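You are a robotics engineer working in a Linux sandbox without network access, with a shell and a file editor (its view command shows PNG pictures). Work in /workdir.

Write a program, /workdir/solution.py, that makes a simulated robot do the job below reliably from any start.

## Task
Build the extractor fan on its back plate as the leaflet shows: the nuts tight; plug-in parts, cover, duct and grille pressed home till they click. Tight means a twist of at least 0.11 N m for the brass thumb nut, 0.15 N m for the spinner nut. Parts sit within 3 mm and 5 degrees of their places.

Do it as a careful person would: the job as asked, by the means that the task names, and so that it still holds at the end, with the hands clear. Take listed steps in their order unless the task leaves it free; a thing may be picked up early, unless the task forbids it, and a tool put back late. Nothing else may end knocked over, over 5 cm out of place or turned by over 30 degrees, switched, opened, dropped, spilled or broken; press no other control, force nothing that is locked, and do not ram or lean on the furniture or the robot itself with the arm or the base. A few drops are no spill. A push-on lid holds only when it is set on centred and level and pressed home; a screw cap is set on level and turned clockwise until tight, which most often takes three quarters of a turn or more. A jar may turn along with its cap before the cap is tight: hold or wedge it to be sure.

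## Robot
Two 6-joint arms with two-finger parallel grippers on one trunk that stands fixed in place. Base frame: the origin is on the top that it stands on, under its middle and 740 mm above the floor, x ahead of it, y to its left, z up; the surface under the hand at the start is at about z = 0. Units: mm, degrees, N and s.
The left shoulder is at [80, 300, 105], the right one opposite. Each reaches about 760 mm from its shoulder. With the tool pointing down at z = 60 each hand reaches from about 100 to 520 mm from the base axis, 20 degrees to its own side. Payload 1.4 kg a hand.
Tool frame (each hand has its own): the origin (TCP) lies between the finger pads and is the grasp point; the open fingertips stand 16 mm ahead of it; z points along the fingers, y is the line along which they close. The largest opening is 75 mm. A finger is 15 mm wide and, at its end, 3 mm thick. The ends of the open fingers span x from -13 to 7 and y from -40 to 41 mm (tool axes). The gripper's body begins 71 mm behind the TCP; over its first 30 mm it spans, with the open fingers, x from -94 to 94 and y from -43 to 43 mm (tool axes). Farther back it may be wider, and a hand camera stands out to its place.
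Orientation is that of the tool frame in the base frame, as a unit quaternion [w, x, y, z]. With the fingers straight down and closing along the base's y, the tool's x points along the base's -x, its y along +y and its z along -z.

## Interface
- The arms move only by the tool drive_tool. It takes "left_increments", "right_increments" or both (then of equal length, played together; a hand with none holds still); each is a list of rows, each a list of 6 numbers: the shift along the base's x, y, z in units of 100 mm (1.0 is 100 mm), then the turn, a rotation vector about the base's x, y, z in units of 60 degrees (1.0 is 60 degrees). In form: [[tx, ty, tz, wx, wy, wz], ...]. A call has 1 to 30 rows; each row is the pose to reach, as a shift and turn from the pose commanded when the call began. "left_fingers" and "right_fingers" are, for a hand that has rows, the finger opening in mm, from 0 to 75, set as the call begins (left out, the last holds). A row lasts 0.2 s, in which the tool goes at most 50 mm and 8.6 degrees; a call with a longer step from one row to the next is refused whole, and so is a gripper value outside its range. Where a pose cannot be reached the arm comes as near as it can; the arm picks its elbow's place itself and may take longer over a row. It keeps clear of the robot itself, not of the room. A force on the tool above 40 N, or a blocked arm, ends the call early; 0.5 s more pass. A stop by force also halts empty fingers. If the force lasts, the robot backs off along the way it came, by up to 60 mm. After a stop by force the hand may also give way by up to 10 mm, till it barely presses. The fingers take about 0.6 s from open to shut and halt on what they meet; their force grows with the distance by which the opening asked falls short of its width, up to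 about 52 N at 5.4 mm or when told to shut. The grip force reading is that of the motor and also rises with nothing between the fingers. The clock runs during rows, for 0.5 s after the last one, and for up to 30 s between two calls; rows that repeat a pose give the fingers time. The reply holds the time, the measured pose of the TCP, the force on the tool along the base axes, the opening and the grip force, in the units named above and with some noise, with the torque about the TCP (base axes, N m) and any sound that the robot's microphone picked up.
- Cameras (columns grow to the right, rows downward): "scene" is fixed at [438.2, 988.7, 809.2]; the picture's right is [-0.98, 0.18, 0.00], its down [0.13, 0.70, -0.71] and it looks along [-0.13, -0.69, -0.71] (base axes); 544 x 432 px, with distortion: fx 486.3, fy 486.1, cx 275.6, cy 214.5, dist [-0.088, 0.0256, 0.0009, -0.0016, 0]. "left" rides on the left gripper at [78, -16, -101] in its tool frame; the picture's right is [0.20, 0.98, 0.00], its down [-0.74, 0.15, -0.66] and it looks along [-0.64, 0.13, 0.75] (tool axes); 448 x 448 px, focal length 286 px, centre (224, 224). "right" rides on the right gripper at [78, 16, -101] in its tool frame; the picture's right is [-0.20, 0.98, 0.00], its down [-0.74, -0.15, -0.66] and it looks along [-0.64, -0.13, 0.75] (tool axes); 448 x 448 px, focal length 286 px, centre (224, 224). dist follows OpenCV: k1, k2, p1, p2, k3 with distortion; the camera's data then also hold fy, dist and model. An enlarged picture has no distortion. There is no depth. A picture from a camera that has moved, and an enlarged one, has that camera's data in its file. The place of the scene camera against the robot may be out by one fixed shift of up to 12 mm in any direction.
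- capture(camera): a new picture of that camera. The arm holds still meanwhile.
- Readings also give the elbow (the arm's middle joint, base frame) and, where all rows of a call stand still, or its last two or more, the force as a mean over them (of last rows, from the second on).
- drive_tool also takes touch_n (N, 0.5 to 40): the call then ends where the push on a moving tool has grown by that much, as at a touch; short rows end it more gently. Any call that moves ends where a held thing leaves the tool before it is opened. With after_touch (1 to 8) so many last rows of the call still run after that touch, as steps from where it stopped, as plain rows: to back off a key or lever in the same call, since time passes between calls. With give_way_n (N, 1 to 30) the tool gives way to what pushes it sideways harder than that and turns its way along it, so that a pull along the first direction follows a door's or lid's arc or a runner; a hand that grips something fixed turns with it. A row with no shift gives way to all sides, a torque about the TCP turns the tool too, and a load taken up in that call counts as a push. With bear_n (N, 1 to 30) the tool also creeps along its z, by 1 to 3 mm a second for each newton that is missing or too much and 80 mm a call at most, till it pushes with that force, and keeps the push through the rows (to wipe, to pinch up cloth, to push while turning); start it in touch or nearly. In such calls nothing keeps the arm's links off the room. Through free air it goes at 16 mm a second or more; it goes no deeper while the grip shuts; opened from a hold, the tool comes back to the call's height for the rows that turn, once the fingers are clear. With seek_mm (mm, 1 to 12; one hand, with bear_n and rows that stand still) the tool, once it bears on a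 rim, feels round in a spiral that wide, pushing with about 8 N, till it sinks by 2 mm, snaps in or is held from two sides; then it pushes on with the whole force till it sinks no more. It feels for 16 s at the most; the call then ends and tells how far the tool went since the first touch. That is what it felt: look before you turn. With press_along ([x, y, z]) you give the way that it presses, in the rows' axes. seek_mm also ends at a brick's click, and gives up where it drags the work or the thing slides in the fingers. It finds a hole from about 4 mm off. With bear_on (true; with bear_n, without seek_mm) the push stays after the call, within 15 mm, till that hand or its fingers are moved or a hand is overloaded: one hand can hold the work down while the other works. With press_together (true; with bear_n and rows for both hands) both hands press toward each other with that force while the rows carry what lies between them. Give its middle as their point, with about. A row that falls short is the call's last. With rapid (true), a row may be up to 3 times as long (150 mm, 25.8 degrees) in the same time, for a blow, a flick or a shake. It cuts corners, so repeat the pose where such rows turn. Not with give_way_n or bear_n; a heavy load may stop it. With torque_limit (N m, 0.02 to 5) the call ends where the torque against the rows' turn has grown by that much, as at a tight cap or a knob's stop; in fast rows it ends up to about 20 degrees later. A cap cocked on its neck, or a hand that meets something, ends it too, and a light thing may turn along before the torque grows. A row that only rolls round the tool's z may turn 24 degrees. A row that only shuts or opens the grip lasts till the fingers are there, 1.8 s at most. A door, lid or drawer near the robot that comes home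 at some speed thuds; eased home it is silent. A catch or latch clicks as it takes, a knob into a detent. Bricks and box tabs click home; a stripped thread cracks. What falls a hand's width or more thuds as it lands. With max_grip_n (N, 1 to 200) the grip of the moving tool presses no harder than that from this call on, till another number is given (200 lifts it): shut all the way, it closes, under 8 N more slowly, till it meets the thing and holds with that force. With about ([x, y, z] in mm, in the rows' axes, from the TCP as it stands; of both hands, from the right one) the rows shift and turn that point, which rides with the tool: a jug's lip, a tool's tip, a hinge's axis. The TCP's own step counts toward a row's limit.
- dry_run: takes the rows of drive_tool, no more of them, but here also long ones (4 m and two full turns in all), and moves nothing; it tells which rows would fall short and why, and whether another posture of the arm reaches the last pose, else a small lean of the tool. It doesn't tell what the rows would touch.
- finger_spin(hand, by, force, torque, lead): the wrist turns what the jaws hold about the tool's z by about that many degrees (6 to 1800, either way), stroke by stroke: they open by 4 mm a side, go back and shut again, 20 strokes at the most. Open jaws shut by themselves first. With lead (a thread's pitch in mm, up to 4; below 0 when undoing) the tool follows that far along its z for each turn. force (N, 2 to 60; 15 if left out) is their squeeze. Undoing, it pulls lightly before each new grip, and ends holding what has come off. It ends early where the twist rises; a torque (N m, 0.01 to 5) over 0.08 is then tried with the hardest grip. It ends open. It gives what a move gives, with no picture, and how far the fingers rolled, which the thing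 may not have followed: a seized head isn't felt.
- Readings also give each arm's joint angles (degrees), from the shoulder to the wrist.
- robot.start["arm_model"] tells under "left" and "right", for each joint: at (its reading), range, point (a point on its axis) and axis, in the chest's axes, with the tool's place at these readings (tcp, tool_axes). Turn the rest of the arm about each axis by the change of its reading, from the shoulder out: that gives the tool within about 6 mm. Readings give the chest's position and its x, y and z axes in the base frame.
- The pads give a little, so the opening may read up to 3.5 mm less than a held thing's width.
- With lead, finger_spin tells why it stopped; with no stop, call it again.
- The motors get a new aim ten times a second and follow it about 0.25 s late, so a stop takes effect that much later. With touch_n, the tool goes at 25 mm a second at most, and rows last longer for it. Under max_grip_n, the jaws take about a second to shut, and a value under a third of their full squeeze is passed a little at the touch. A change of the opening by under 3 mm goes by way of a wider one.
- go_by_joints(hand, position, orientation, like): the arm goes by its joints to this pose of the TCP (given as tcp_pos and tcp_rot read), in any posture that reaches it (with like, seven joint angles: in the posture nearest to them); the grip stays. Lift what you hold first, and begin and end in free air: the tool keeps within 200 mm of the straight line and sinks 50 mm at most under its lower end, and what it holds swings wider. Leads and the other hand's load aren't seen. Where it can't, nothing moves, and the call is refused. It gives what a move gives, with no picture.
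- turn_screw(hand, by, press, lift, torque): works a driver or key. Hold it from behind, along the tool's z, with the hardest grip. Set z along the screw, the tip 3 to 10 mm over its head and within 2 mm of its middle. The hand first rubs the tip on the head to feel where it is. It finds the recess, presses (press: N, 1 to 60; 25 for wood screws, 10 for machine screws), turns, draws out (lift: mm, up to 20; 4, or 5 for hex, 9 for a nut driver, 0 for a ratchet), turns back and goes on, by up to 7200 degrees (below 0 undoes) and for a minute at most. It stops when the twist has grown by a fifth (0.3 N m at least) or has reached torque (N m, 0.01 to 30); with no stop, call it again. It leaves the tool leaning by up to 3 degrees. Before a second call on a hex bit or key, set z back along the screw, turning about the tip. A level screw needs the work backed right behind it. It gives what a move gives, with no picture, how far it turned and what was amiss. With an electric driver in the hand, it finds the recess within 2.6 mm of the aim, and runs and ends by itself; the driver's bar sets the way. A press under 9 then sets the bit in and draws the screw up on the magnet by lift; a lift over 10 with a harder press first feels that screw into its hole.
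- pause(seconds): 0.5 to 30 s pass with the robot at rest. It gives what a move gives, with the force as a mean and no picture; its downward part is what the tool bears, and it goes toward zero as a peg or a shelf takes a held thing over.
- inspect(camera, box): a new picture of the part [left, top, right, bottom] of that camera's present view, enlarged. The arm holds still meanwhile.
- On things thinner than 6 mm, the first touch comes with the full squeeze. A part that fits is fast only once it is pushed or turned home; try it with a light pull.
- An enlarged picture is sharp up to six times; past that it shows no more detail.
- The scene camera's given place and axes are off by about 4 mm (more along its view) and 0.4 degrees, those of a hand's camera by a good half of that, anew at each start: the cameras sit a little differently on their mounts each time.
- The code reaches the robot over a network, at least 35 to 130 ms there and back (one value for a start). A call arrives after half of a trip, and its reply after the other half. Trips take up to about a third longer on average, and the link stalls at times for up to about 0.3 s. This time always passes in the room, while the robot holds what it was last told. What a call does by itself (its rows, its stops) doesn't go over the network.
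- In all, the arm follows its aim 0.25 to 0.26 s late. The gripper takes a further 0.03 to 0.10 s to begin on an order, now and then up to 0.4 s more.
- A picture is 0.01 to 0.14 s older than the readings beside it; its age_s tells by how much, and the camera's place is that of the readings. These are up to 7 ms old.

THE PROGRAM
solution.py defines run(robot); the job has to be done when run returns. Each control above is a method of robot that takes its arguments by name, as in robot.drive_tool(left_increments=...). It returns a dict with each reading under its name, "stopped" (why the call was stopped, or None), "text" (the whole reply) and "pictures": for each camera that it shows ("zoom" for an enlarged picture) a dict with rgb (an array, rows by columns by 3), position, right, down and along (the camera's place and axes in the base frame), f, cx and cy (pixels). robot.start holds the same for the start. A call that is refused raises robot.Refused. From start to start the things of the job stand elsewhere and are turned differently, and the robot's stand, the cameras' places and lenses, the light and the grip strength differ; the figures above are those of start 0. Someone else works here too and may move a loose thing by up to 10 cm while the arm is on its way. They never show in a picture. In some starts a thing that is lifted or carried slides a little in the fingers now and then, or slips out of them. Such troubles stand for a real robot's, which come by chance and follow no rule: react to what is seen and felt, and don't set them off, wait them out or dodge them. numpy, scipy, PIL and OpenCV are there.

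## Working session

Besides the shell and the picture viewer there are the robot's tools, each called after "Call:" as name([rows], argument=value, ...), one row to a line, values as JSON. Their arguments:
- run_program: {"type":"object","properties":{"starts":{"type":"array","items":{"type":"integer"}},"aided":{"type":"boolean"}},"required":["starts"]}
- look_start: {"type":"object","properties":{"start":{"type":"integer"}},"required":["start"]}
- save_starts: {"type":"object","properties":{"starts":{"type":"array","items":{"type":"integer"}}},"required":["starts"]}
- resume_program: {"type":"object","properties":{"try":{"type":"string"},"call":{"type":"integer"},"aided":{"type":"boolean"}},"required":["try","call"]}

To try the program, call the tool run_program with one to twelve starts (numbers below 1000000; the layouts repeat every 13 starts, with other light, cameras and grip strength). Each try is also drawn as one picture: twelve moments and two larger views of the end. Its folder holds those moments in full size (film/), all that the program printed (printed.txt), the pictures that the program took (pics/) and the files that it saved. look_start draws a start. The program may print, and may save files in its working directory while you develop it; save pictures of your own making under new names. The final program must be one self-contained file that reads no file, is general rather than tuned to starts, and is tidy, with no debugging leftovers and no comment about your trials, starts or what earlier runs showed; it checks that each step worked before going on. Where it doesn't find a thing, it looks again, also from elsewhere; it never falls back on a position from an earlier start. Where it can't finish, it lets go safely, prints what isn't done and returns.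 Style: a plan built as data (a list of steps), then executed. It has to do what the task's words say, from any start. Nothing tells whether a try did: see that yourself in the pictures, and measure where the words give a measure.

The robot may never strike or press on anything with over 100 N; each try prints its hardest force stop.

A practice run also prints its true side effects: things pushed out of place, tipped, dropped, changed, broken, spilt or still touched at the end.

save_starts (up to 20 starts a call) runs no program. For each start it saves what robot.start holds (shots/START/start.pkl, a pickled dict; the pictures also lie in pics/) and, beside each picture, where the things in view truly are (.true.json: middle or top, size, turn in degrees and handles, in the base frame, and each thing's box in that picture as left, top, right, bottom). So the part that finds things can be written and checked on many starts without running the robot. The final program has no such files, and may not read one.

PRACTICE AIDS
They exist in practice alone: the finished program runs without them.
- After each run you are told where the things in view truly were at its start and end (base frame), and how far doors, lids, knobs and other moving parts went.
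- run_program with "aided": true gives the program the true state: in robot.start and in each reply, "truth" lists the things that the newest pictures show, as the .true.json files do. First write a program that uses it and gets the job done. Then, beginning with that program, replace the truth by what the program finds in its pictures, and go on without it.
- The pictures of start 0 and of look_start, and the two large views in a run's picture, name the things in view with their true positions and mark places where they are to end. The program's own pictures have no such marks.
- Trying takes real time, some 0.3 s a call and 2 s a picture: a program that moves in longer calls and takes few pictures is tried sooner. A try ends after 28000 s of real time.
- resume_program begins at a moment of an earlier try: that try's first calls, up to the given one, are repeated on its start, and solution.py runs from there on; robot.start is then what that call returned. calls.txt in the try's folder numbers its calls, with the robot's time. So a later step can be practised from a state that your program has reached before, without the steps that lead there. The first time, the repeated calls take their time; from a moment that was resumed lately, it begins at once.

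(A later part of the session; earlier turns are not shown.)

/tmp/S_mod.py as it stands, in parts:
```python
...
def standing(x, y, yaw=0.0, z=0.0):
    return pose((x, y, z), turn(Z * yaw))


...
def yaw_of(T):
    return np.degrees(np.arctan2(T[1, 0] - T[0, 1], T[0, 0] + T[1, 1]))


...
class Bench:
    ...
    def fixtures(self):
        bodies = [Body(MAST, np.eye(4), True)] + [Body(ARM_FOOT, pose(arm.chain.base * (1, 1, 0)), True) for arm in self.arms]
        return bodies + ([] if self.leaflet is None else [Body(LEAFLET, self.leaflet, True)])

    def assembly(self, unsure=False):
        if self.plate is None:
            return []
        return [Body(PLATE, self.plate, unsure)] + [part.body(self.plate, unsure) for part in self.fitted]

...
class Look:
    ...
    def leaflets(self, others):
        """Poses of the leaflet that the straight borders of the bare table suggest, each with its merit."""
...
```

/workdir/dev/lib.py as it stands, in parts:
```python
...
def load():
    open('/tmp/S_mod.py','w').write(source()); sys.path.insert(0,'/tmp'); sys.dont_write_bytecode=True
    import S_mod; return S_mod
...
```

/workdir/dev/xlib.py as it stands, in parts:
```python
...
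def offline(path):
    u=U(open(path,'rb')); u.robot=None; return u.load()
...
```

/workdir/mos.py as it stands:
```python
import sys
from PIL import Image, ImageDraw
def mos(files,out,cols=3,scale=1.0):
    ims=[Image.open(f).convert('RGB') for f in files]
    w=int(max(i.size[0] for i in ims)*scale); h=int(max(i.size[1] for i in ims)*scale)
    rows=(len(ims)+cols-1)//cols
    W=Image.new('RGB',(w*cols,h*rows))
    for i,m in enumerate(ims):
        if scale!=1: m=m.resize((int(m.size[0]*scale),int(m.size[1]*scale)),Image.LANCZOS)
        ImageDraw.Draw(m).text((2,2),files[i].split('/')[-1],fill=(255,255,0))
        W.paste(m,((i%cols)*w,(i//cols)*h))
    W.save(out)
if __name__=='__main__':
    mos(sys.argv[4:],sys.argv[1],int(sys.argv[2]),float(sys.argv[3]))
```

View /tmp/sc.png

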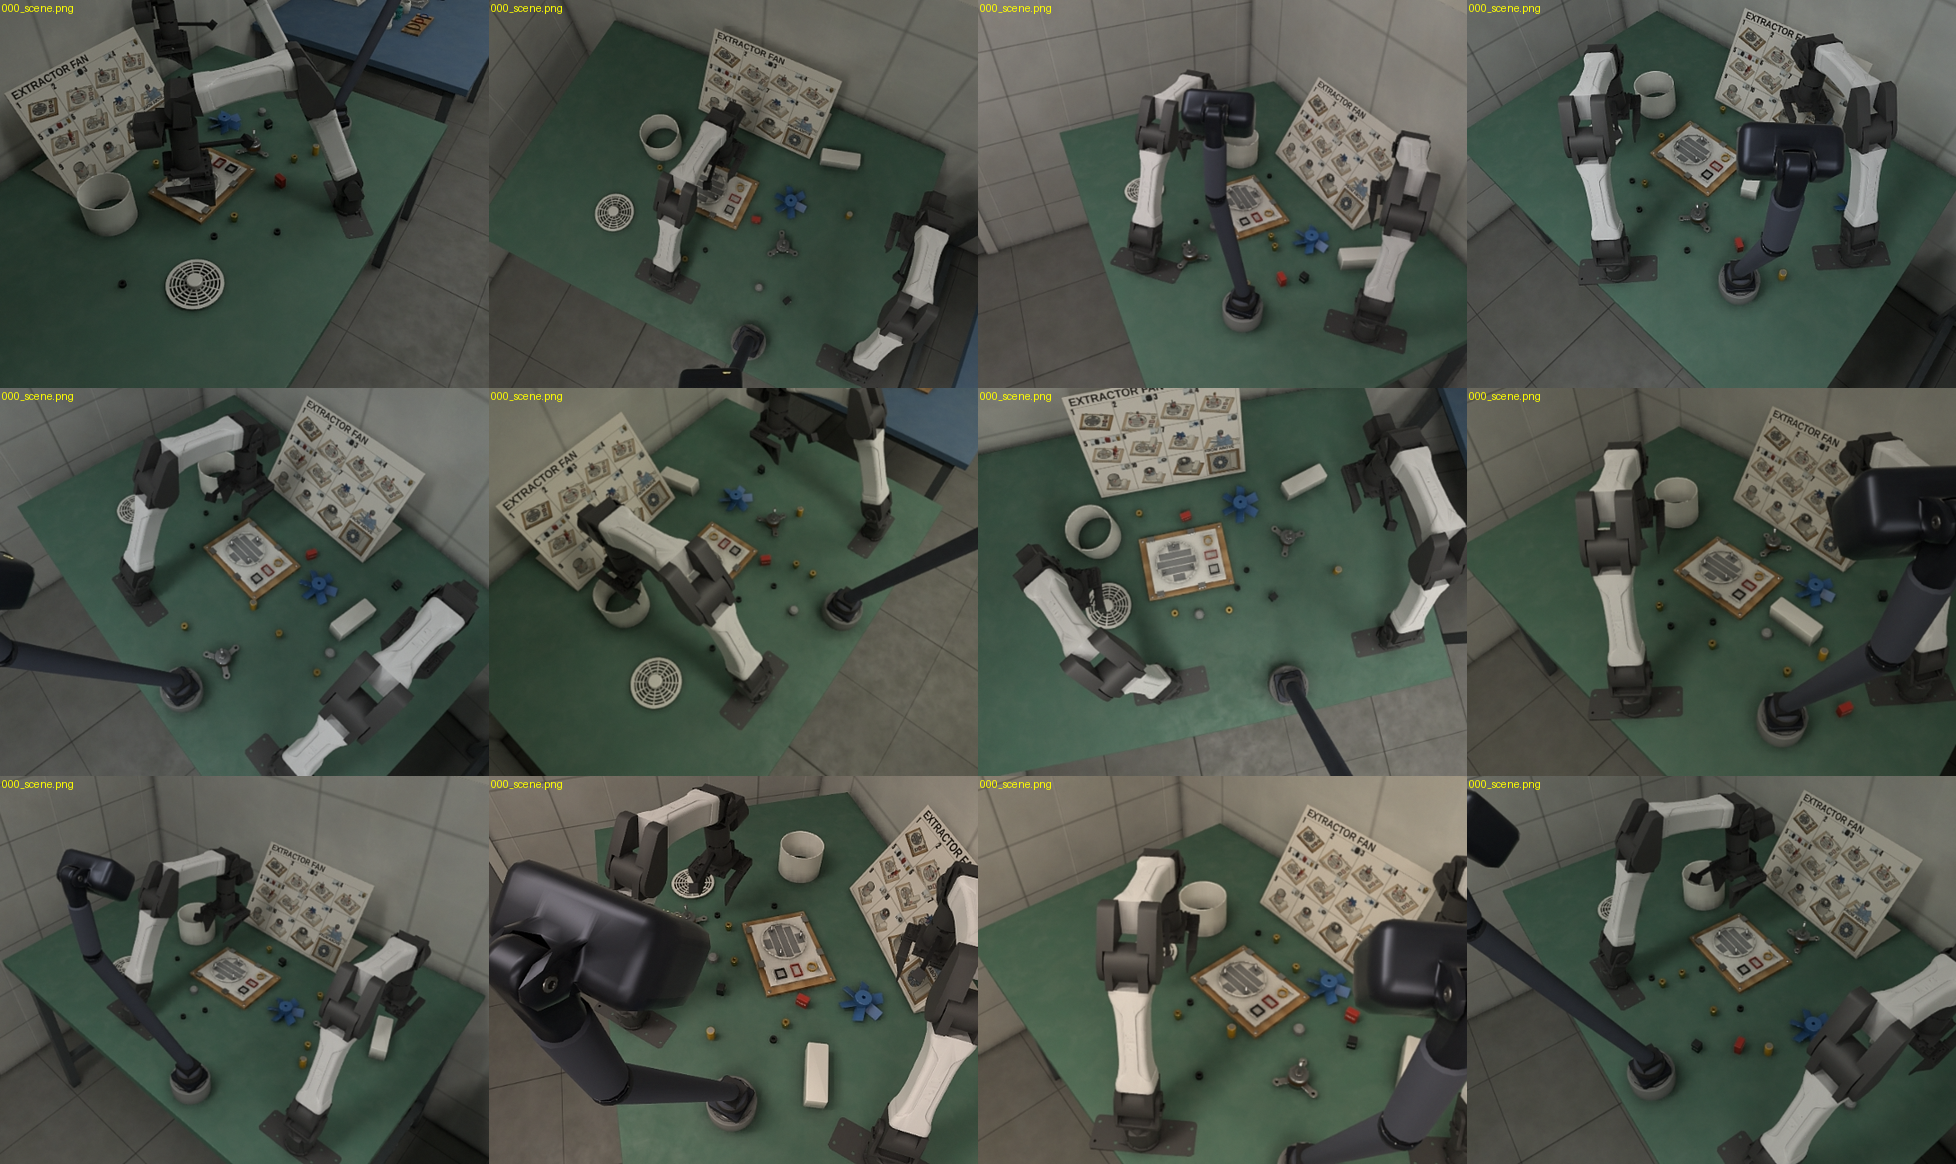

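Call:
run_program(starts=[111,112,113,114,115,116], aided=true)

```text
start 111: the program ran to its end; ended at 191 s after 61 calls; force stops 0; side effects: none; picture: runs/033_start111/film.png
truly, at the start (base frame, mm): motor grommet middle [391.0, 259.0, 5.0], turned 9.0 degrees; motor grommet middle [259.0, 128.0, 5.0], turned 92.0 degrees; motor grommet middle [251.0, 230.0, 5.0], turned -171.0 degrees; fan motor middle [499.0, -43.0, 39.0], turned 46.0 degrees; impeller middle [346.0, -138.0, 15.0], turned 52.0 degrees; brass thumb nut middle [111.0, -29.0, 11.0], turned -100.0 degrees; brass thumb nut middle [305.0, 258.0, 11.0], turned 157.0 degrees; brass thumb nut middle [189.0, 132.0, 11.0], turned 165.0 degrees; spinner nut middle [217.0, 2.0, 10.0], turned 110.0 degrees; motor capacitor middle [149.0, -117.0, 16.0], turned -101.0 degrees; timer module middle [16.0, -136.0, 15.0], turned 108.0 degrees; damp sensor middle [312.0, -309.0, 13.0], turned 175.0 degrees; wiring cover middle [240.0, -68.0, 21.0], turned 133.0 degrees; fan duct middle [665.0, 217.0, 46.0], turned 163.0 degrees; fan grille middle [545.0, 432.0, 12.0], turned 158.0 degrees; fan leaflet middle [628.0, -166.0, 133.0], turned -139.0 degrees
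truly, at the end (base frame, mm): motor grommet middle [391.0, 259.0, 5.0], turned 9.0 degrees; motor grommet middle [259.0, 128.0, 5.0], turned 92.0 degrees; motor grommet middle [251.0, 230.0, 5.0], turned -171.0 degrees; fan motor middle [499.0, -43.0, 39.0], turned 46.0 degrees; impeller middle [346.0, -138.0, 15.0], turned 52.0 degrees; brass thumb nut middle [111.0, -29.0, 11.0], turned -100.0 degrees; brass thumb nut middle [305.0, 258.0, 11.0], turned 157.0 degrees; brass thumb nut middle [189.0, 132.0, 11.0], turned 165.0 degrees; spinner nut middle [217.0, 2.0, 10.0], turned 110.0 degrees; motor capacitor middle [149.0, -117.0, 16.0], turned -101.0 degrees; timer module middle [16.0, -136.0, 15.0], turned 108.0 degrees; damp sensor middle [312.0, -309.0, 13.0], turned 175.0 degrees; wiring cover middle [240.0, -68.0, 21.0], turned 133.0 degrees; fan duct middle [665.0, 217.0, 46.0], turned 163.0 degrees; fan grille middle [545.0, 432.0, 12.0], turned 158.0 degrees
saved first at clock 41.1
saved all at clock 189.7
2 10 lrlrlrllllllrrrlrlrlr

start 112: the program ran to its end; ended at 191 s after 62 calls; force stops 0; side effects: none; picture: runs/033_start112/film.png
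truly, at the start (base frame, mm): motor grommet middle [153.0, 194.0, 5.0], turned 126.0 degrees; motor grommet middle [213.0, 164.0, 5.0], turned 26.0 degrees; motor grommet middle [318.0, 400.0, 5.0], turned 150.0 degrees; fan motor middle [386.0, -148.0, 39.0], turned 1.0 degrees; impeller middle [366.0, -18.0, 15.0], turned -2.0 degrees; brass thumb nut middle [299.0, -148.0, 11.0], turned -28.0 degrees; brass thumb nut middle [548.0, 194.0, 11.0], turned 50.0 degrees; brass thumb nut middle [479.0, -62.0, 11.0], turned -153.0 degrees; spinner nut middle [249.0, 247.0, 10.0], turned 176.0 degrees; motor capacitor middle [243.0, -172.0, 16.0], turned -47.0 degrees; timer module middle [648.0, -128.0, 15.0], turned -117.0 degrees; damp sensor middle [527.0, 121.0, 13.0], turned 84.0 degrees; wiring cover middle [451.0, -288.0, 21.0], turned -69.0 degrees; fan duct middle [461.0, 449.0, 46.0], turned 15.0 degrees; fan grille middle [178.0, 479.0, 12.0], turned -81.0 degrees; fan leaflet middle [711.0, 171.0, 133.0], turned -92.0 degrees
truly, at the end (base frame, mm): motor grommet middle [153.0, 194.0, 5.0], turned 126.0 degrees; motor grommet middle [213.0, 164.0, 5.0], turned 26.0 degrees; motor grommet middle [318.0, 400.0, 5.0], turned 150.0 degrees; fan motor middle [386.0, -148.0, 39.0], turned 1.0 degrees; impeller middle [366.0, -18.0, 15.0], turned -2.0 degrees; brass thumb nut middle [548.0, 194.0, 11.0], turned 50.0 degrees; brass thumb nut middle [479.0, -62.0, 11.0], turned -153.0 degrees; spinner nut middle [249.0, 247.0, 10.0], turned 176.0 degrees; motor capacitor middle [243.0, -172.0, 16.0], turned -47.0 degrees; timer module middle [648.0, -128.0, 15.0], turned -117.0 degrees; damp sensor middle [527.0, 121.0, 13.0], turned 84.0 degrees; wiring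 cover middle [451.0, -288.0, 21.0], turned -69.0 degrees; fan duct middle [461.0, 449.0, 46.0], turned 15.0 degrees; fan grille middle [178.0, 479.0, 12.0], turned -81.0 degrees
saved first at clock 35.2
saved all at clock 189.8
2 10 lrlrrlllllrrrrrrllrllr

start 113: the program ran to its end; ended at 153 s after 55 calls; force stops 0; side effects: none; picture: runs/033_start113/film.png
truly, at the start (base frame, mm): motor grommet middle [422.0, 301.0, 5.0], turned 180.0 degrees; motor grommet middle [533.0, 183.0, 5.0], turned 163.0 degrees; motor grommet middle [173.0, -4.0, 5.0], turned -51.0 degrees; fan motor middle [347.0, 349.0, 39.0], turned 109.0 degrees; impeller middle [363.0, -139.0, 15.0], turned 71.0 degrees; brass thumb nut middle [307.0, 178.0, 11.0], turned -27.0 degrees; brass thumb nut middle [397.0, 250.0, 11.0], turned 116.0 degrees; brass thumb nut middle [217.0, -10.0, 11.0], turned -74.0 degrees; spinner nut middle [292.0, 231.0, 10.0], turned 161.0 degrees; motor capacitor middle [110.0, 120.0, 16.0], turned 104.0 degrees; timer module middle [290.0, -18.0, 15.0], turned -90.0 degrees; damp sensor middle [220.0, 163.0, 13.0], turned 15.0 degrees; wiring cover middle [140.0, -120.0, 21.0], turned -67.0 degrees; fan duct middle [712.0, 193.0, 46.0], turned -47.0 degrees; fan grille middle [492.0, 429.0, 12.0], turned -28.0 degrees; fan leaflet middle [620.0, -186.0, 133.0], turned -137.0 degrees
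truly, at the end (base frame, mm): motor grommet middle [173.0, -4.0, 5.0], turned -51.0 degrees; fan motor middle [347.0, 349.0, 39.0], turned 109.0 degrees; impeller middle [363.0, -139.0, 15.0], turned 71.0 degrees; brass thumb nut middle [307.0, 178.0, 11.0], turned -27.0 degrees; brass thumb nut middle [217.0, -10.0, 11.0], turned -74.0 degrees; spinner nut middle [292.0, 231.0, 10.0], turned 161.0 degrees; motor capacitor middle [110.0, 120.0, 16.0], turned 104.0 degrees; timer module middle [290.0, -18.0, 15.0], turned -90.0 degrees; damp sensor middle [220.0, 163.0, 13.0], turned 15.0 degrees; wiring cover middle [140.0, -120.0, 21.0], turned -67.0 degrees; fan duct middle [712.0, 193.0, 46.0], turned -47.0 degrees; fan grille middle [492.0, 429.0, 12.0], turned -28.0 degrees
saved first at clock 36.9
saved all at clock 152.2
2 10 lrlrrrllllllrrrlrlrrl

start 114: the program ran to its end; ended at 153 s after 55 calls; force stops 0; side effects: none; picture: runs/033_start114/film.png
truly, at the start (base frame, mm): motor grommet middle [195.0, 209.0, 5.0], turned 104.0 degrees; motor grommet middle [644.0, 101.0, 5.0], turned 135.0 degrees; motor grommet middle [389.0, 253.0, 5.0], turned 117.0 degrees; fan motor middle [197.0, 17.0, 39.0], turned 14.0 degrees; impeller middle [462.0, -73.0, 15.0], turned -52.0 degrees; brass thumb nut middle [616.0, 53.0, 11.0], turned 9.0 degrees; brass thumb nut middle [512.0, 4.0, 11.0], turned -32.0 degrees; brass thumb nut middle [344.0, 275.0, 11.0], turned 140.0 degrees; spinner nut middle [327.0, 0.0, 10.0], turned -94.0 degrees; motor capacitor middle [306.0, 150.0, 16.0], turned -42.0 degrees; timer module middle [371.0, -121.0, 15.0], turned -123.0 degrees; damp sensor middle [297.0, -114.0, 13.0], turned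 77.0 degrees; wiring cover middle [238.0, -232.0, 21.0], turned 73.0 degrees; fan duct middle [684.0, 253.0, 46.0], turned 136.0 degrees; fan grille middle [544.0, 370.0, 12.0], turned 108.0 degrees; fan leaflet middle [685.0, -112.0, 133.0], turned -138.0 degrees
truly, at the end (base frame, mm): motor grommet middle [195.0, 209.0, 5.0], turned 104.0 degrees; motor grommet middle [644.0, 101.0, 5.0], turned 135.0 degrees; motor grommet middle [389.0, 253.0, 5.0], turned 117.0 degrees; fan motor middle [197.0, 17.0, 39.0], turned 14.0 degrees; impeller middle [462.0, -73.0, 15.0], turned -52.0 degrees; brass thumb nut middle [616.0, 53.0, 11.0], turned 9.0 degrees; brass thumb nut middle [512.0, 4.0, 11.0], turned -32.0 degrees; brass thumb nut middle [344.0, 275.0, 11.0], turned 140.0 degrees; spinner nut middle [327.0, 0.0, 10.0], turned -94.0 degrees; motor capacitor middle [306.0, 150.0, 16.0], turned -42.0 degrees; timer module middle [371.0, -121.0, 15.0], turned -123.0 degrees; damp sensor middle [297.0, -114.0, 13.0], turned 77.0 degrees; wiring cover middle [238.0, -232.0, 21.0], turned 73.0 degrees; fan duct middle [684.0, 253.0, 46.0], turned 136.0 degrees; fan grille middle [544.0, 370.0, 12.0], turned 108.0 degrees
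saved first at clock 35.0
saved all at clock 152.1
3 10 lrlrrllllllrrrlllrlr

start 115: the program ran to its end; ended at 234 s after 74 calls; force stops 0; side effects: none; picture: runs/033_start115/film.png
truly, at the start (base frame, mm): motor grommet middle [137.0, 248.0, 5.0], turned -113.0 degrees; motor grommet middle [266.0, 40.0, 5.0], turned 42.0 degrees; motor grommet middle [260.0, 199.0, 5.0], turned -137.0 degrees; fan motor middle [542.0, 137.0, 39.0], turned 3.0 degrees; impeller middle [368.0, -105.0, 15.0], turned -117.0 degrees; brass thumb nut middle [206.0, 66.0, 11.0], turned 152.0 degrees; brass thumb nut middle [149.0, 211.0, 11.0], turned 172.0 degrees; brass thumb nut middle [206.0, 209.0, 11.0], turned -104.0 degrees; motor capacitor middle [246.0, -92.0, 16.0], turned -148.0 degrees; timer module middle [199.0, -46.0, 15.0], turned 30.0 degrees; damp sensor middle [120.0, 9.0, 13.0], turned -72.0 degrees; wiring cover middle [521.0, -200.0, 21.0], turned -64.0 degrees; fan duct middle [430.0, 442.0, 46.0], turned 101.0 degrees; fan grille middle [189.0, 542.0, 12.0], turned 53.0 degrees; fan leaflet middle [716.0, 203.0, 133.0], turned -90.0 degrees
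truly, at the end (base frame, mm): motor grommet middle [137.0, 248.0, 5.0], turned -113.0 degrees; motor grommet middle [266.0, 40.0, 5.0], turned 42.0 degrees; motor grommet middle [260.0, 199.0, 5.0], turned -137.0 degrees; fan motor middle [542.0, 137.0, 39.0], turned 3.0 degrees; impeller middle [368.0, -105.0, 15.0], turned -117.0 degrees; brass thumb nut middle [206.0, 66.0, 11.0], turned 152.0 degrees; brass thumb nut middle [149.0, 211.0, 11.0], turned 172.0 degrees; brass thumb nut middle [206.0, 209.0, 11.0], turned -104.0 degrees; spinner nut middle [308.0, -288.0, 10.0], turned -77.0 degrees; motor capacitor middle [246.0, -92.0, 16.0], turned -148.0 degrees; timer module middle [199.0, -46.0, 15.0], turned 30.0 degrees; damp sensor middle [120.0, 9.0, 13.0], turned -72.0 degrees; wiring cover middle [521.0, -200.0, 21.0], turned -64.0 degrees; fan duct middle [430.0, 442.0, 46.0], turned 101.0 degrees; fan grille middle [189.0, 542.0, 12.0], turned 53.0 degrees; fan leaflet middle [716.0, 203.0, 133.0], turned -90.0 degrees
saved first at clock 35.7
saved all at clock 232.9
2 10 lrlrrlllllrrrrrrrrrrllrlrl

start 116: the program ran to its end; ended at 149 s after 53 calls; force stops 0; side effects: none; picture: runs/033_start116/film.png
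truly, at the start (base frame, mm): motor grommet middle [386.0, 330.0, 5.0], turned -52.0 degrees; motor grommet middle [230.0, 200.0, 5.0], turned 165.0 degrees; motor grommet middle [140.0, -33.0, 5.0], turned 22.0 degrees; fan motor middle [230.0, 85.0, 39.0], turned -128.0 degrees; impeller middle [313.0, -66.0, 15.0], turned 36.0 degrees; brass thumb nut middle [175.0, 140.0, 11.0], turned 78.0 degrees; brass thumb nut middle [533.0, 99.0, 11.0], turned -141.0 degrees; brass thumb nut middle [510.0, 278.0, 11.0], turned 36.0 degrees; spinner nut middle [376.0, 432.0, 10.0], turned -110.0 degrees; motor capacitor middle [468.0, -7.0, 16.0], turned 174.0 degrees; timer module middle [97.0, -113.0, 15.0], turned -46.0 degrees; damp sensor middle [98.0, 27.0, 13.0], turned -119.0 degrees; wiring cover middle [173.0, -185.0, 21.0], turned -54.0 degrees; fan duct middle [718.0, 274.0, 46.0], turned -150.0 degrees; fan grille middle [606.0, 440.0, 12.0], turned -18.0 degrees; fan leaflet middle [600.0, -76.0, 133.0], turned -134.0 degrees
truly, at the end (base frame, mm): motor grommet middle [386.0, 330.0, 5.0], turned -52.0 degrees; motor grommet middle [230.0, 200.0, 5.0], turned 165.0 degrees; motor grommet middle [140.0, -33.0, 5.0], turned 22.0 degrees; fan motor middle [230.0, 85.0, 39.0], turned -128.0 degrees; impeller middle [313.0, -66.0, 15.0], turned 36.0 degrees; brass thumb nut middle [175.0, 140.0, 11.0], turned 78.0 degrees; brass thumb nut middle [533.0, 99.0, 11.0], turned -141.0 degrees; brass thumb nut middle [510.0, 278.0, 11.0], turned 36.0 degrees; motor capacitor middle [468.0, -7.0, 16.0], turned 174.0 degrees; timer module middle [97.0, -113.0, 15.0], turned -46.0 degrees; damp sensor middle [98.0, 27.0, 13.0], turned -119.0 degrees; wiring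 cover middle [173.0, -185.0, 21.0], turned -54.0 degrees; fan duct middle [718.0, 274.0, 46.0], turned -150.0 degrees; fan grille middle [606.0, 440.0, 12.0], turned -18.0 degrees; fan leaflet middle [600.0, -76.0, 133.0], turned -134.0 degrees
saved first at clock 42.3
saved all at clock 147.2
4 10 lrllrllllrrrrllrrll
```

```bash
cd /workdir; cat dev/lib.py; ls runs/032_start104/pics | head -50; python mos.py /tmp/sc.png 5 0.85 runs/032_start104/pics/*_left.png runs/032_start104/pics/*_right.png
```

```text
import glob,types,sys,numpy as np,cv2
from PIL import Image
def source(): return ''.join(open(f).read() for f in sorted(glob.glob('/workdir/src/*.py')))
def load():
    open('/tmp/S_mod.py','w').write(source()); sys.path.insert(0,'/tmp'); sys.dont_write_bytecode=True
    import S_mod; return S_mod
np.set_printoptions(precision=2,suppress=True,linewidth=200)
def overlay(S,view,cam,targets,others,scale=1,col=(0,255,255),im=None):
    if im is None: im=cv2.resize(view.rgb,None,fx=scale,fy=scale,interpolation=cv2.INTER_CUBIC)
    e=S.expected_edges(view,cam,targets,others)
    if len(e.points):
        for p in e.pixels(cam)[0]:
            x,y=np.round((p+.5)*scale-.5).astype(int); im[y,x]=col
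            if scale>=2: im[y-1:y+1,x-1:x+1]=col
    return im
def sheet(ims,out,cols=3):
    h=max(i.shape[0] for i in ims);w=max(i.shape[1] for i in ims);rows=-(-len(ims)//cols)
    W=np.zeros((h*rows,w*cols,3),np.uint8)
    for k,i in enumerate(ims): W[k//cols*h:k//cols*h+i.shape[0],k%cols*w:k%cols*w+i.shape[1]]=i
    Image.fromarray(W).save(out)
000_left.json
000_left.png
000_right.json
000_right.png
000_scene.json
000_scene.png
008_left.json
008_left.png
010_right.json
010_right.png
013_left.json
013_left.png
017_left.json
017_left.png
020_left.json
020_left.png
023_left.json
023_left.png
027_left.json
027_left.png
031_left.json
031_left.png
035_left.json
035_left.png
041_right.json
041_right.png
045_right.json
045_right.png
048_right.json
048_right.png
052_right.json
052_right.png
054_left.json
054_left.png
057_right.json
057_right.png
061_left.json
061_left.png
063_right.json
063_right.png
066_right.json
066_right.png
068_right.json
068_right.png
```

View /tmp/sc.png

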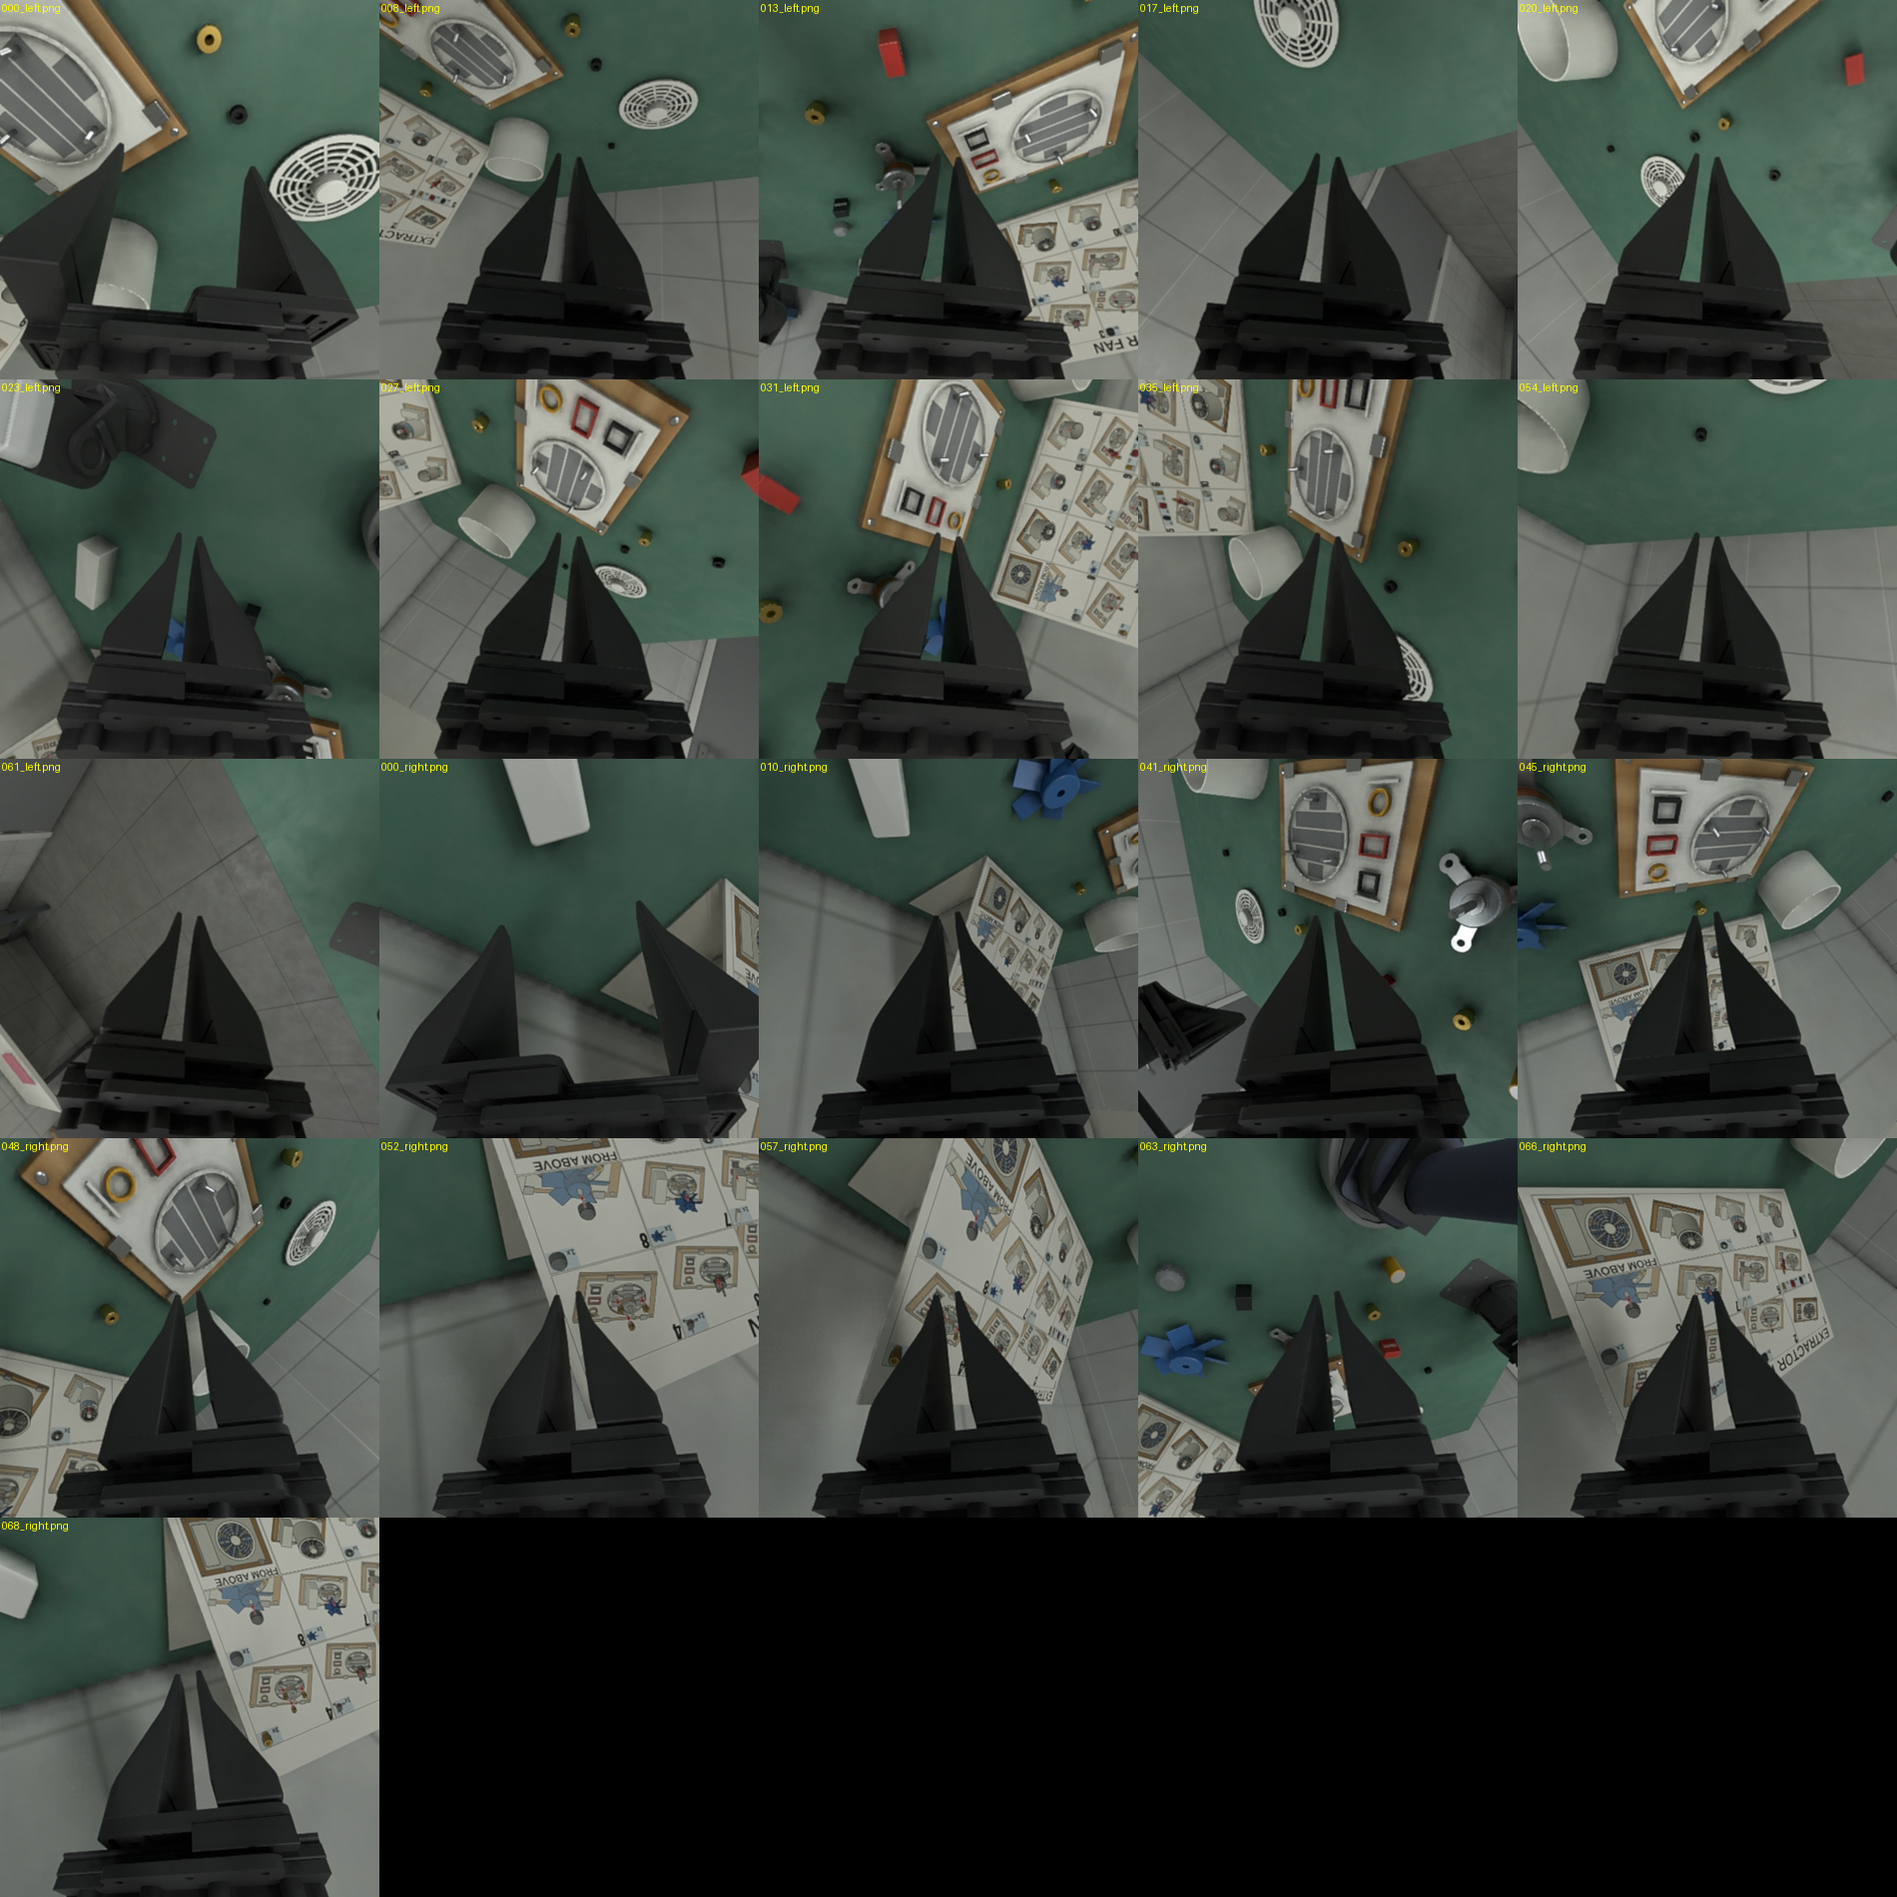

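```bash
cd /workdir; cat > dev/s1.py <<'EOF'
from xlib import *
import glob
def truth_list(l):
    out=[];leaf=None
    for t in json.load(open(f'/workdir/shots/{l}/pics/000_scene.true.json'))['things']:
        T=standing(*t['centre'][:2],t['yaw'])
        if 'leaflet' in t['name']: leaf=T
    return leaf
for d in sorted(glob.glob('/workdir/runs/03[23]_start1*')):
    b=offline(d+'/first.state'); a=offline(d+'/all.state'); l=a.layout
    leaf=a.leaflet; t=time.time(); res=[]
    for k,look in enumerate(b.looks):
        others=b.fixtures()+b.assembly(True)
        for T in look.leaflets(others):
            res.append((k,T[:2,3].round(),round(yaw_of(T)),gap(leaf,T)[[0,1,5]].round()))
    print(d[-8:],l,'leaf',leaf[:2,3],round(yaw_of(leaf)),'%.1fs'%(time.time()-t))
    for r in res: print('    ',r[0],r[3])
EOF
cd dev; python s1.py
```

```text
start104 0 leaf [657. -66.] -135 0.4s
     0 [118. 121.   2.]
     0 [ 35. 216.   0.]
     1 [ -69. -395.    0.]
     1 [ -14. -338.    0.]
     1 [   6. -161.   90.]
     1 [11.  7.  1.]
     1 [6. 2. 1.]
     1 [116. 445. 174.]
     2 [-35. -31.  -1.]
     2 [57. 55. -1.]
     2 [-177.  277.   -0.]
     4 [-173.  282.   -0.]
     5 [-195. -295.  -41.]
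     5 [-138. -445.    0.]
     5 [-114. -421.    0.]
start105 1 leaf [718. 271.] -92 0.5s
     0 [ -49. -103.   20.]
     0 [ 2. -4.  1.]
     0 [ 2. 11.  1.]
     1 [-191. -723.  -91.]
     1 [ -61. -188.    5.]
     1 [ -40. -186.   -7.]
     1 [-22. -67.  -7.]
     2 [-99. 404. 125.]
     2 [ 49. 779.  95.]
     3 [ -48. -150.   -2.]
     3 [-43. -71.  -2.]
     4 [  99. -540.   -5.]
     4 [ 112. -430.   -5.]
     4 [ -70. -210.   11.]
     4 [ -46. -293.   -5.]
     4 [-19. -91.  -5.]
     4 [-157. -321.  -27.]
     5 [5. 1. 1.]
     5 [  8. 113.   1.]
start106 2 leaf [ 597. -116.] -131 0.4s
     0 [18.  5. -2.]
     0 [183. 179.  -2.]
     0 [212. 291. 109.]
     0 [247. 317. 115.]
     1 [  54. -268.   -4.]
     1 [  21. -174.   90.]
     1 [2. 1. 0.]
     1 [ 0. -1.  0.]
     1 [138. 451.   4.]
     2 [175. 965.  84.]
     2 [207. 931.  84.]
     3 [134. 483. 172.]
     3 [ -9. 360. 172.]
     4 [148. 461. 164.]
     4 [158. 467. 164.]
     4 [172. 442.  -5.]
     4 [173. 442.  -5.]
     4 [ 86. 277.  88.]
     5 [ -10. -340.   -4.]
     5 [  60. -207.   94.]
start107 3 leaf [ 587. -204.] -131 0.4s
     0 [234. 372. -48.]
     0 [208. 925.  85.]
     0 [218. 914.  85.]
     1 [ 118. -185.    1.]
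     1 [  14. -166.   89.]
     1 [-19. -31.  -0.]
     1 [ 4. -5. -0.]
     1 [186. 556. 169.]
     1 [183. 554. 169.]
     2 [186. 991.  86.]
     2 [180. 997.  86.]
     4 [270. 452. -29.]
     5 [  24. -170.   90.]
     5 [-77.  35.  21.]
start108 4 leaf [711. 186.] -89 0.4s
     0 [-33. 427. -50.]
     0 [ 2. -2.  1.]
     0 [ 1. 13.  1.]
     1 [-126. -283.   82.]
     1 [-124. -717.  -89.]
     1 [  63. -180.   82.]
     1 [ -59. -148.   -2.]
     1 [-57. -43.  -2.]
     2 [  7. 762.  89.]
     2 [-94. 762.  89.]
     3 [ -46. -103.    1.]
     3 [-49.  -5.   1.]
     3 [-210.  -57.   85.]
     4 [ 109. -485.   -3.]
     4 [ 113. -333.   -3.]
     4 [  71. -195.   81.]
     4 [ -53. -296.   -1.]
     4 [-52. -54.  -1.]
     4 [-123. -295.   81.]
     5 [5. 3. 1.]
     5 [ -1. 207.   1.]
     5 [105. 757.  88.]
start109 5 leaf [714. 187.] -88 0.3s
     0 [   6. -135.   -0.]
     0 [ 1.  8. -0.]
     0 [ 27. 652.  88.]
     1 [ 181. -614.   -3.]
     1 [ 183. -517.   -3.]
     1 [  60. -170.  100.]
     1 [-15. -82.   0.]
     1 [-18. -14.   0.]
     2 [-38. 652.  88.]
     2 [-92. 652.  88.]
     3 [   6. -181.    1.]
     3 [-4. -0.  1.]
     4 [  4. -50.  -0.]
     4 [ 2.  8. -0.]
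     5 [ 164. -468.   -2.]
     5 [ 163. -372.   -2.]
start110 6 leaf [707. 185.] -91 0.4s
     0 [  -5. -104.   -0.]
     0 [-2.  8. -0.]
     1 [-136. -200.   12.]
     1 [-141. -727.  -90.]
     1 [-129. -727.  -90.]
     1 [ 166. -648.   -6.]
     1 [ 125. -144.   84.]
     1 [ 18. -72.  -6.]
     1 [ 25. -17.  -6.]
     2 [   1. -240.    2.]
     3 [ 23. 760.  92.]
     4 [-2.  6.  0.]
     4 [  1. 200.   0.]
start111 7 leaf [ 628. -166.] -139 0.4s
     0 [158. 369. 122.]
     0 [127. 224.   2.]
     0 [255. 156.   7.]
     0 [136. 818.  84.]
     0 [136. 818.  84.]
     1 [ -51. -363.    6.]
     1 [  57. -246.    6.]
     1 [  -9. -154.   90.]
     1 [ 9. 15.  1.]
     1 [2. 9. 1.]
     1 [166. 534. 176.]
     1 [144. 518. 176.]
     2 [ 97. 855.  90.]
     2 [ 76. 880.  90.]
     3 [54. 54. 88.]
     5 [  22. -197.   93.]
start112 8 leaf [711. 171.] -92 0.4s
     0 [-66. 381. -49.]
     0 [ 3. -7.  1.]
     0 [ 3. -1.  1.]
     1 [-204. -708.  -82.]
     1 [ -99. -697.  -82.]
     1 [  14. -179.   85.]
     1 [-114. -192.    6.]
     1 [-125.  -33.    6.]
     2 [  1. 784.  94.]
     2 [-77. 782.  94.]
     3 [-212.  -49.   93.]
     3 [ -46. -121.    8.]
     3 [-61.  17.   8.]
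     4 [  84. -474.   10.]
     4 [  60. -306.   10.]
     4 [  23. -207.   86.]
     4 [-122.  -63.    8.]
     4 [ -99. -121.  -20.]
     5 [ 5. -2.  1.]
     5 [  9. 223.   1.]
     5 [115. 751.  92.]
     5 [-238.  396.    2.]
start113 9 leaf [ 620. -186.] -137 0.4s
     0 [165. 229.   0.]
     0 [228. 368. 121.]
     0 [162. 856.  85.]
     0 [169. 847.  85.]
     0 [ 47. 306.   6.]
     1 [  60. -247.    4.]
     1 [  -2. -163.   90.]
     1 [ 0. -3.  0.]
     1 [ 3. -0.  0.]
     1 [235. 510. 170.]
     1 [195. 484. 170.]
     1 [192. 429.   1.]
     1 [259. 494.   1.]
     2 [116. 907.  90.]
     2 [108. 916.  90.]
     3 [218. 197.  -0.]
     3 [246. 517. 170.]
     3 [122. 438. 170.]
     3 [256. 503.   4.]
     3 [214. 882.  94.]
     4 [260. 331. 105.]
     5 [  16. -178.   92.]
     5 [-163.   -1.   92.]
start114 10 leaf [ 685. -112.] -138 0.4s
     0 [166. 133.   1.]
     0 [ 8. -4. -3.]
     1 [ -56. -380.    4.]
     1 [  -3. -326.    4.]
     1 [ -92. -364.    0.]
     1 [ 1. -5.  1.]
     1 [ 4. -3.  1.]
     1 [129. 507. 175.]
     1 [112. 494. 175.]
     2 [118. 936.  94.]
     2 [125. 930.  94.]
     3 [ 5. -3.  0.]
     3 [87. 72.  0.]
     3 [135. 519. 178.]
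     3 [ 57. 454. 178.]
     3 [138. 477.   9.]
     3 [146. 486.   9.]
     4 [16.  8.  0.]
     4 [ 3. 12.  5.]
     4 [  -0. -327.    3.]
     4 [  31. -296.    3.]
     4 [   1. -160.   91.]
     4 [-151.    3.   91.]
     4 [-92. -44.  13.]
     5 [-17. 322. -26.]
     5 [197. 383. -26.]
start115 11 leaf [716. 203.] -90 0.5s
     0 [-95. 340. -52.]
     0 [-99. 317. 105.]
     0 [-3. -7. -0.]
     0 [ 11. -52. -51.]
     0 [ -1. -12.  -0.]
     1 [ -95. -765.  -91.]
     1 [  96. -633.   -1.]
     1 [  64. -203.   84.]
     1 [-58. -68.   0.]
     1 [ -58. -159.   -0.]
     2 [ 36. 747.  89.]
     2 [-59. 748.  89.]
     3 [-200.  -84.   85.]
     3 [-23. -25.   0.]
     3 [ -22. -117.    0.]
     3 [-23. 144.   0.]
     4 [ 135. -511.   -1.]
     4 [ 138. -351.   -1.]
     4 [  89. -206.   86.]
     4 [-35. -76.   1.]
     5 [ -3. -13.   0.]
     5 [ -3. 165.   0.]
start116 12 leaf [600. -76.] -134 0.4s
     0 [ -1. -11.   1.]
     0 [159. 160.   1.]
     0 [256. 369. -36.]
     0 [223. 864.  88.]
     0 [222. 865.  88.]
     0 [ 93. 221.  -2.]
     1 [  17. -353.   -0.]
     1 [  50. -318.   -0.]
     1 [ -72. -372.    1.]
     1 [   9. -164.   90.]
     1 [15.  7. -0.]
     1 [ 7. -2. -0.]
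     1 [255. 489. 170.]
     1 [203. 451. 170.]
     2 [-118.  287.   -1.]
     2 [ 3. -2. -2.]
     2 [126. 116.  -2.]
     3 [165. 928.  90.]
     3 [175. 919.  90.]
     4 [-148. -145.   67.]
     4 [   3. -164.   89.]
     4 [-112. -117.    0.]
     4 [1. 1. 0.]
     5 [-124.  114.   86.]
```

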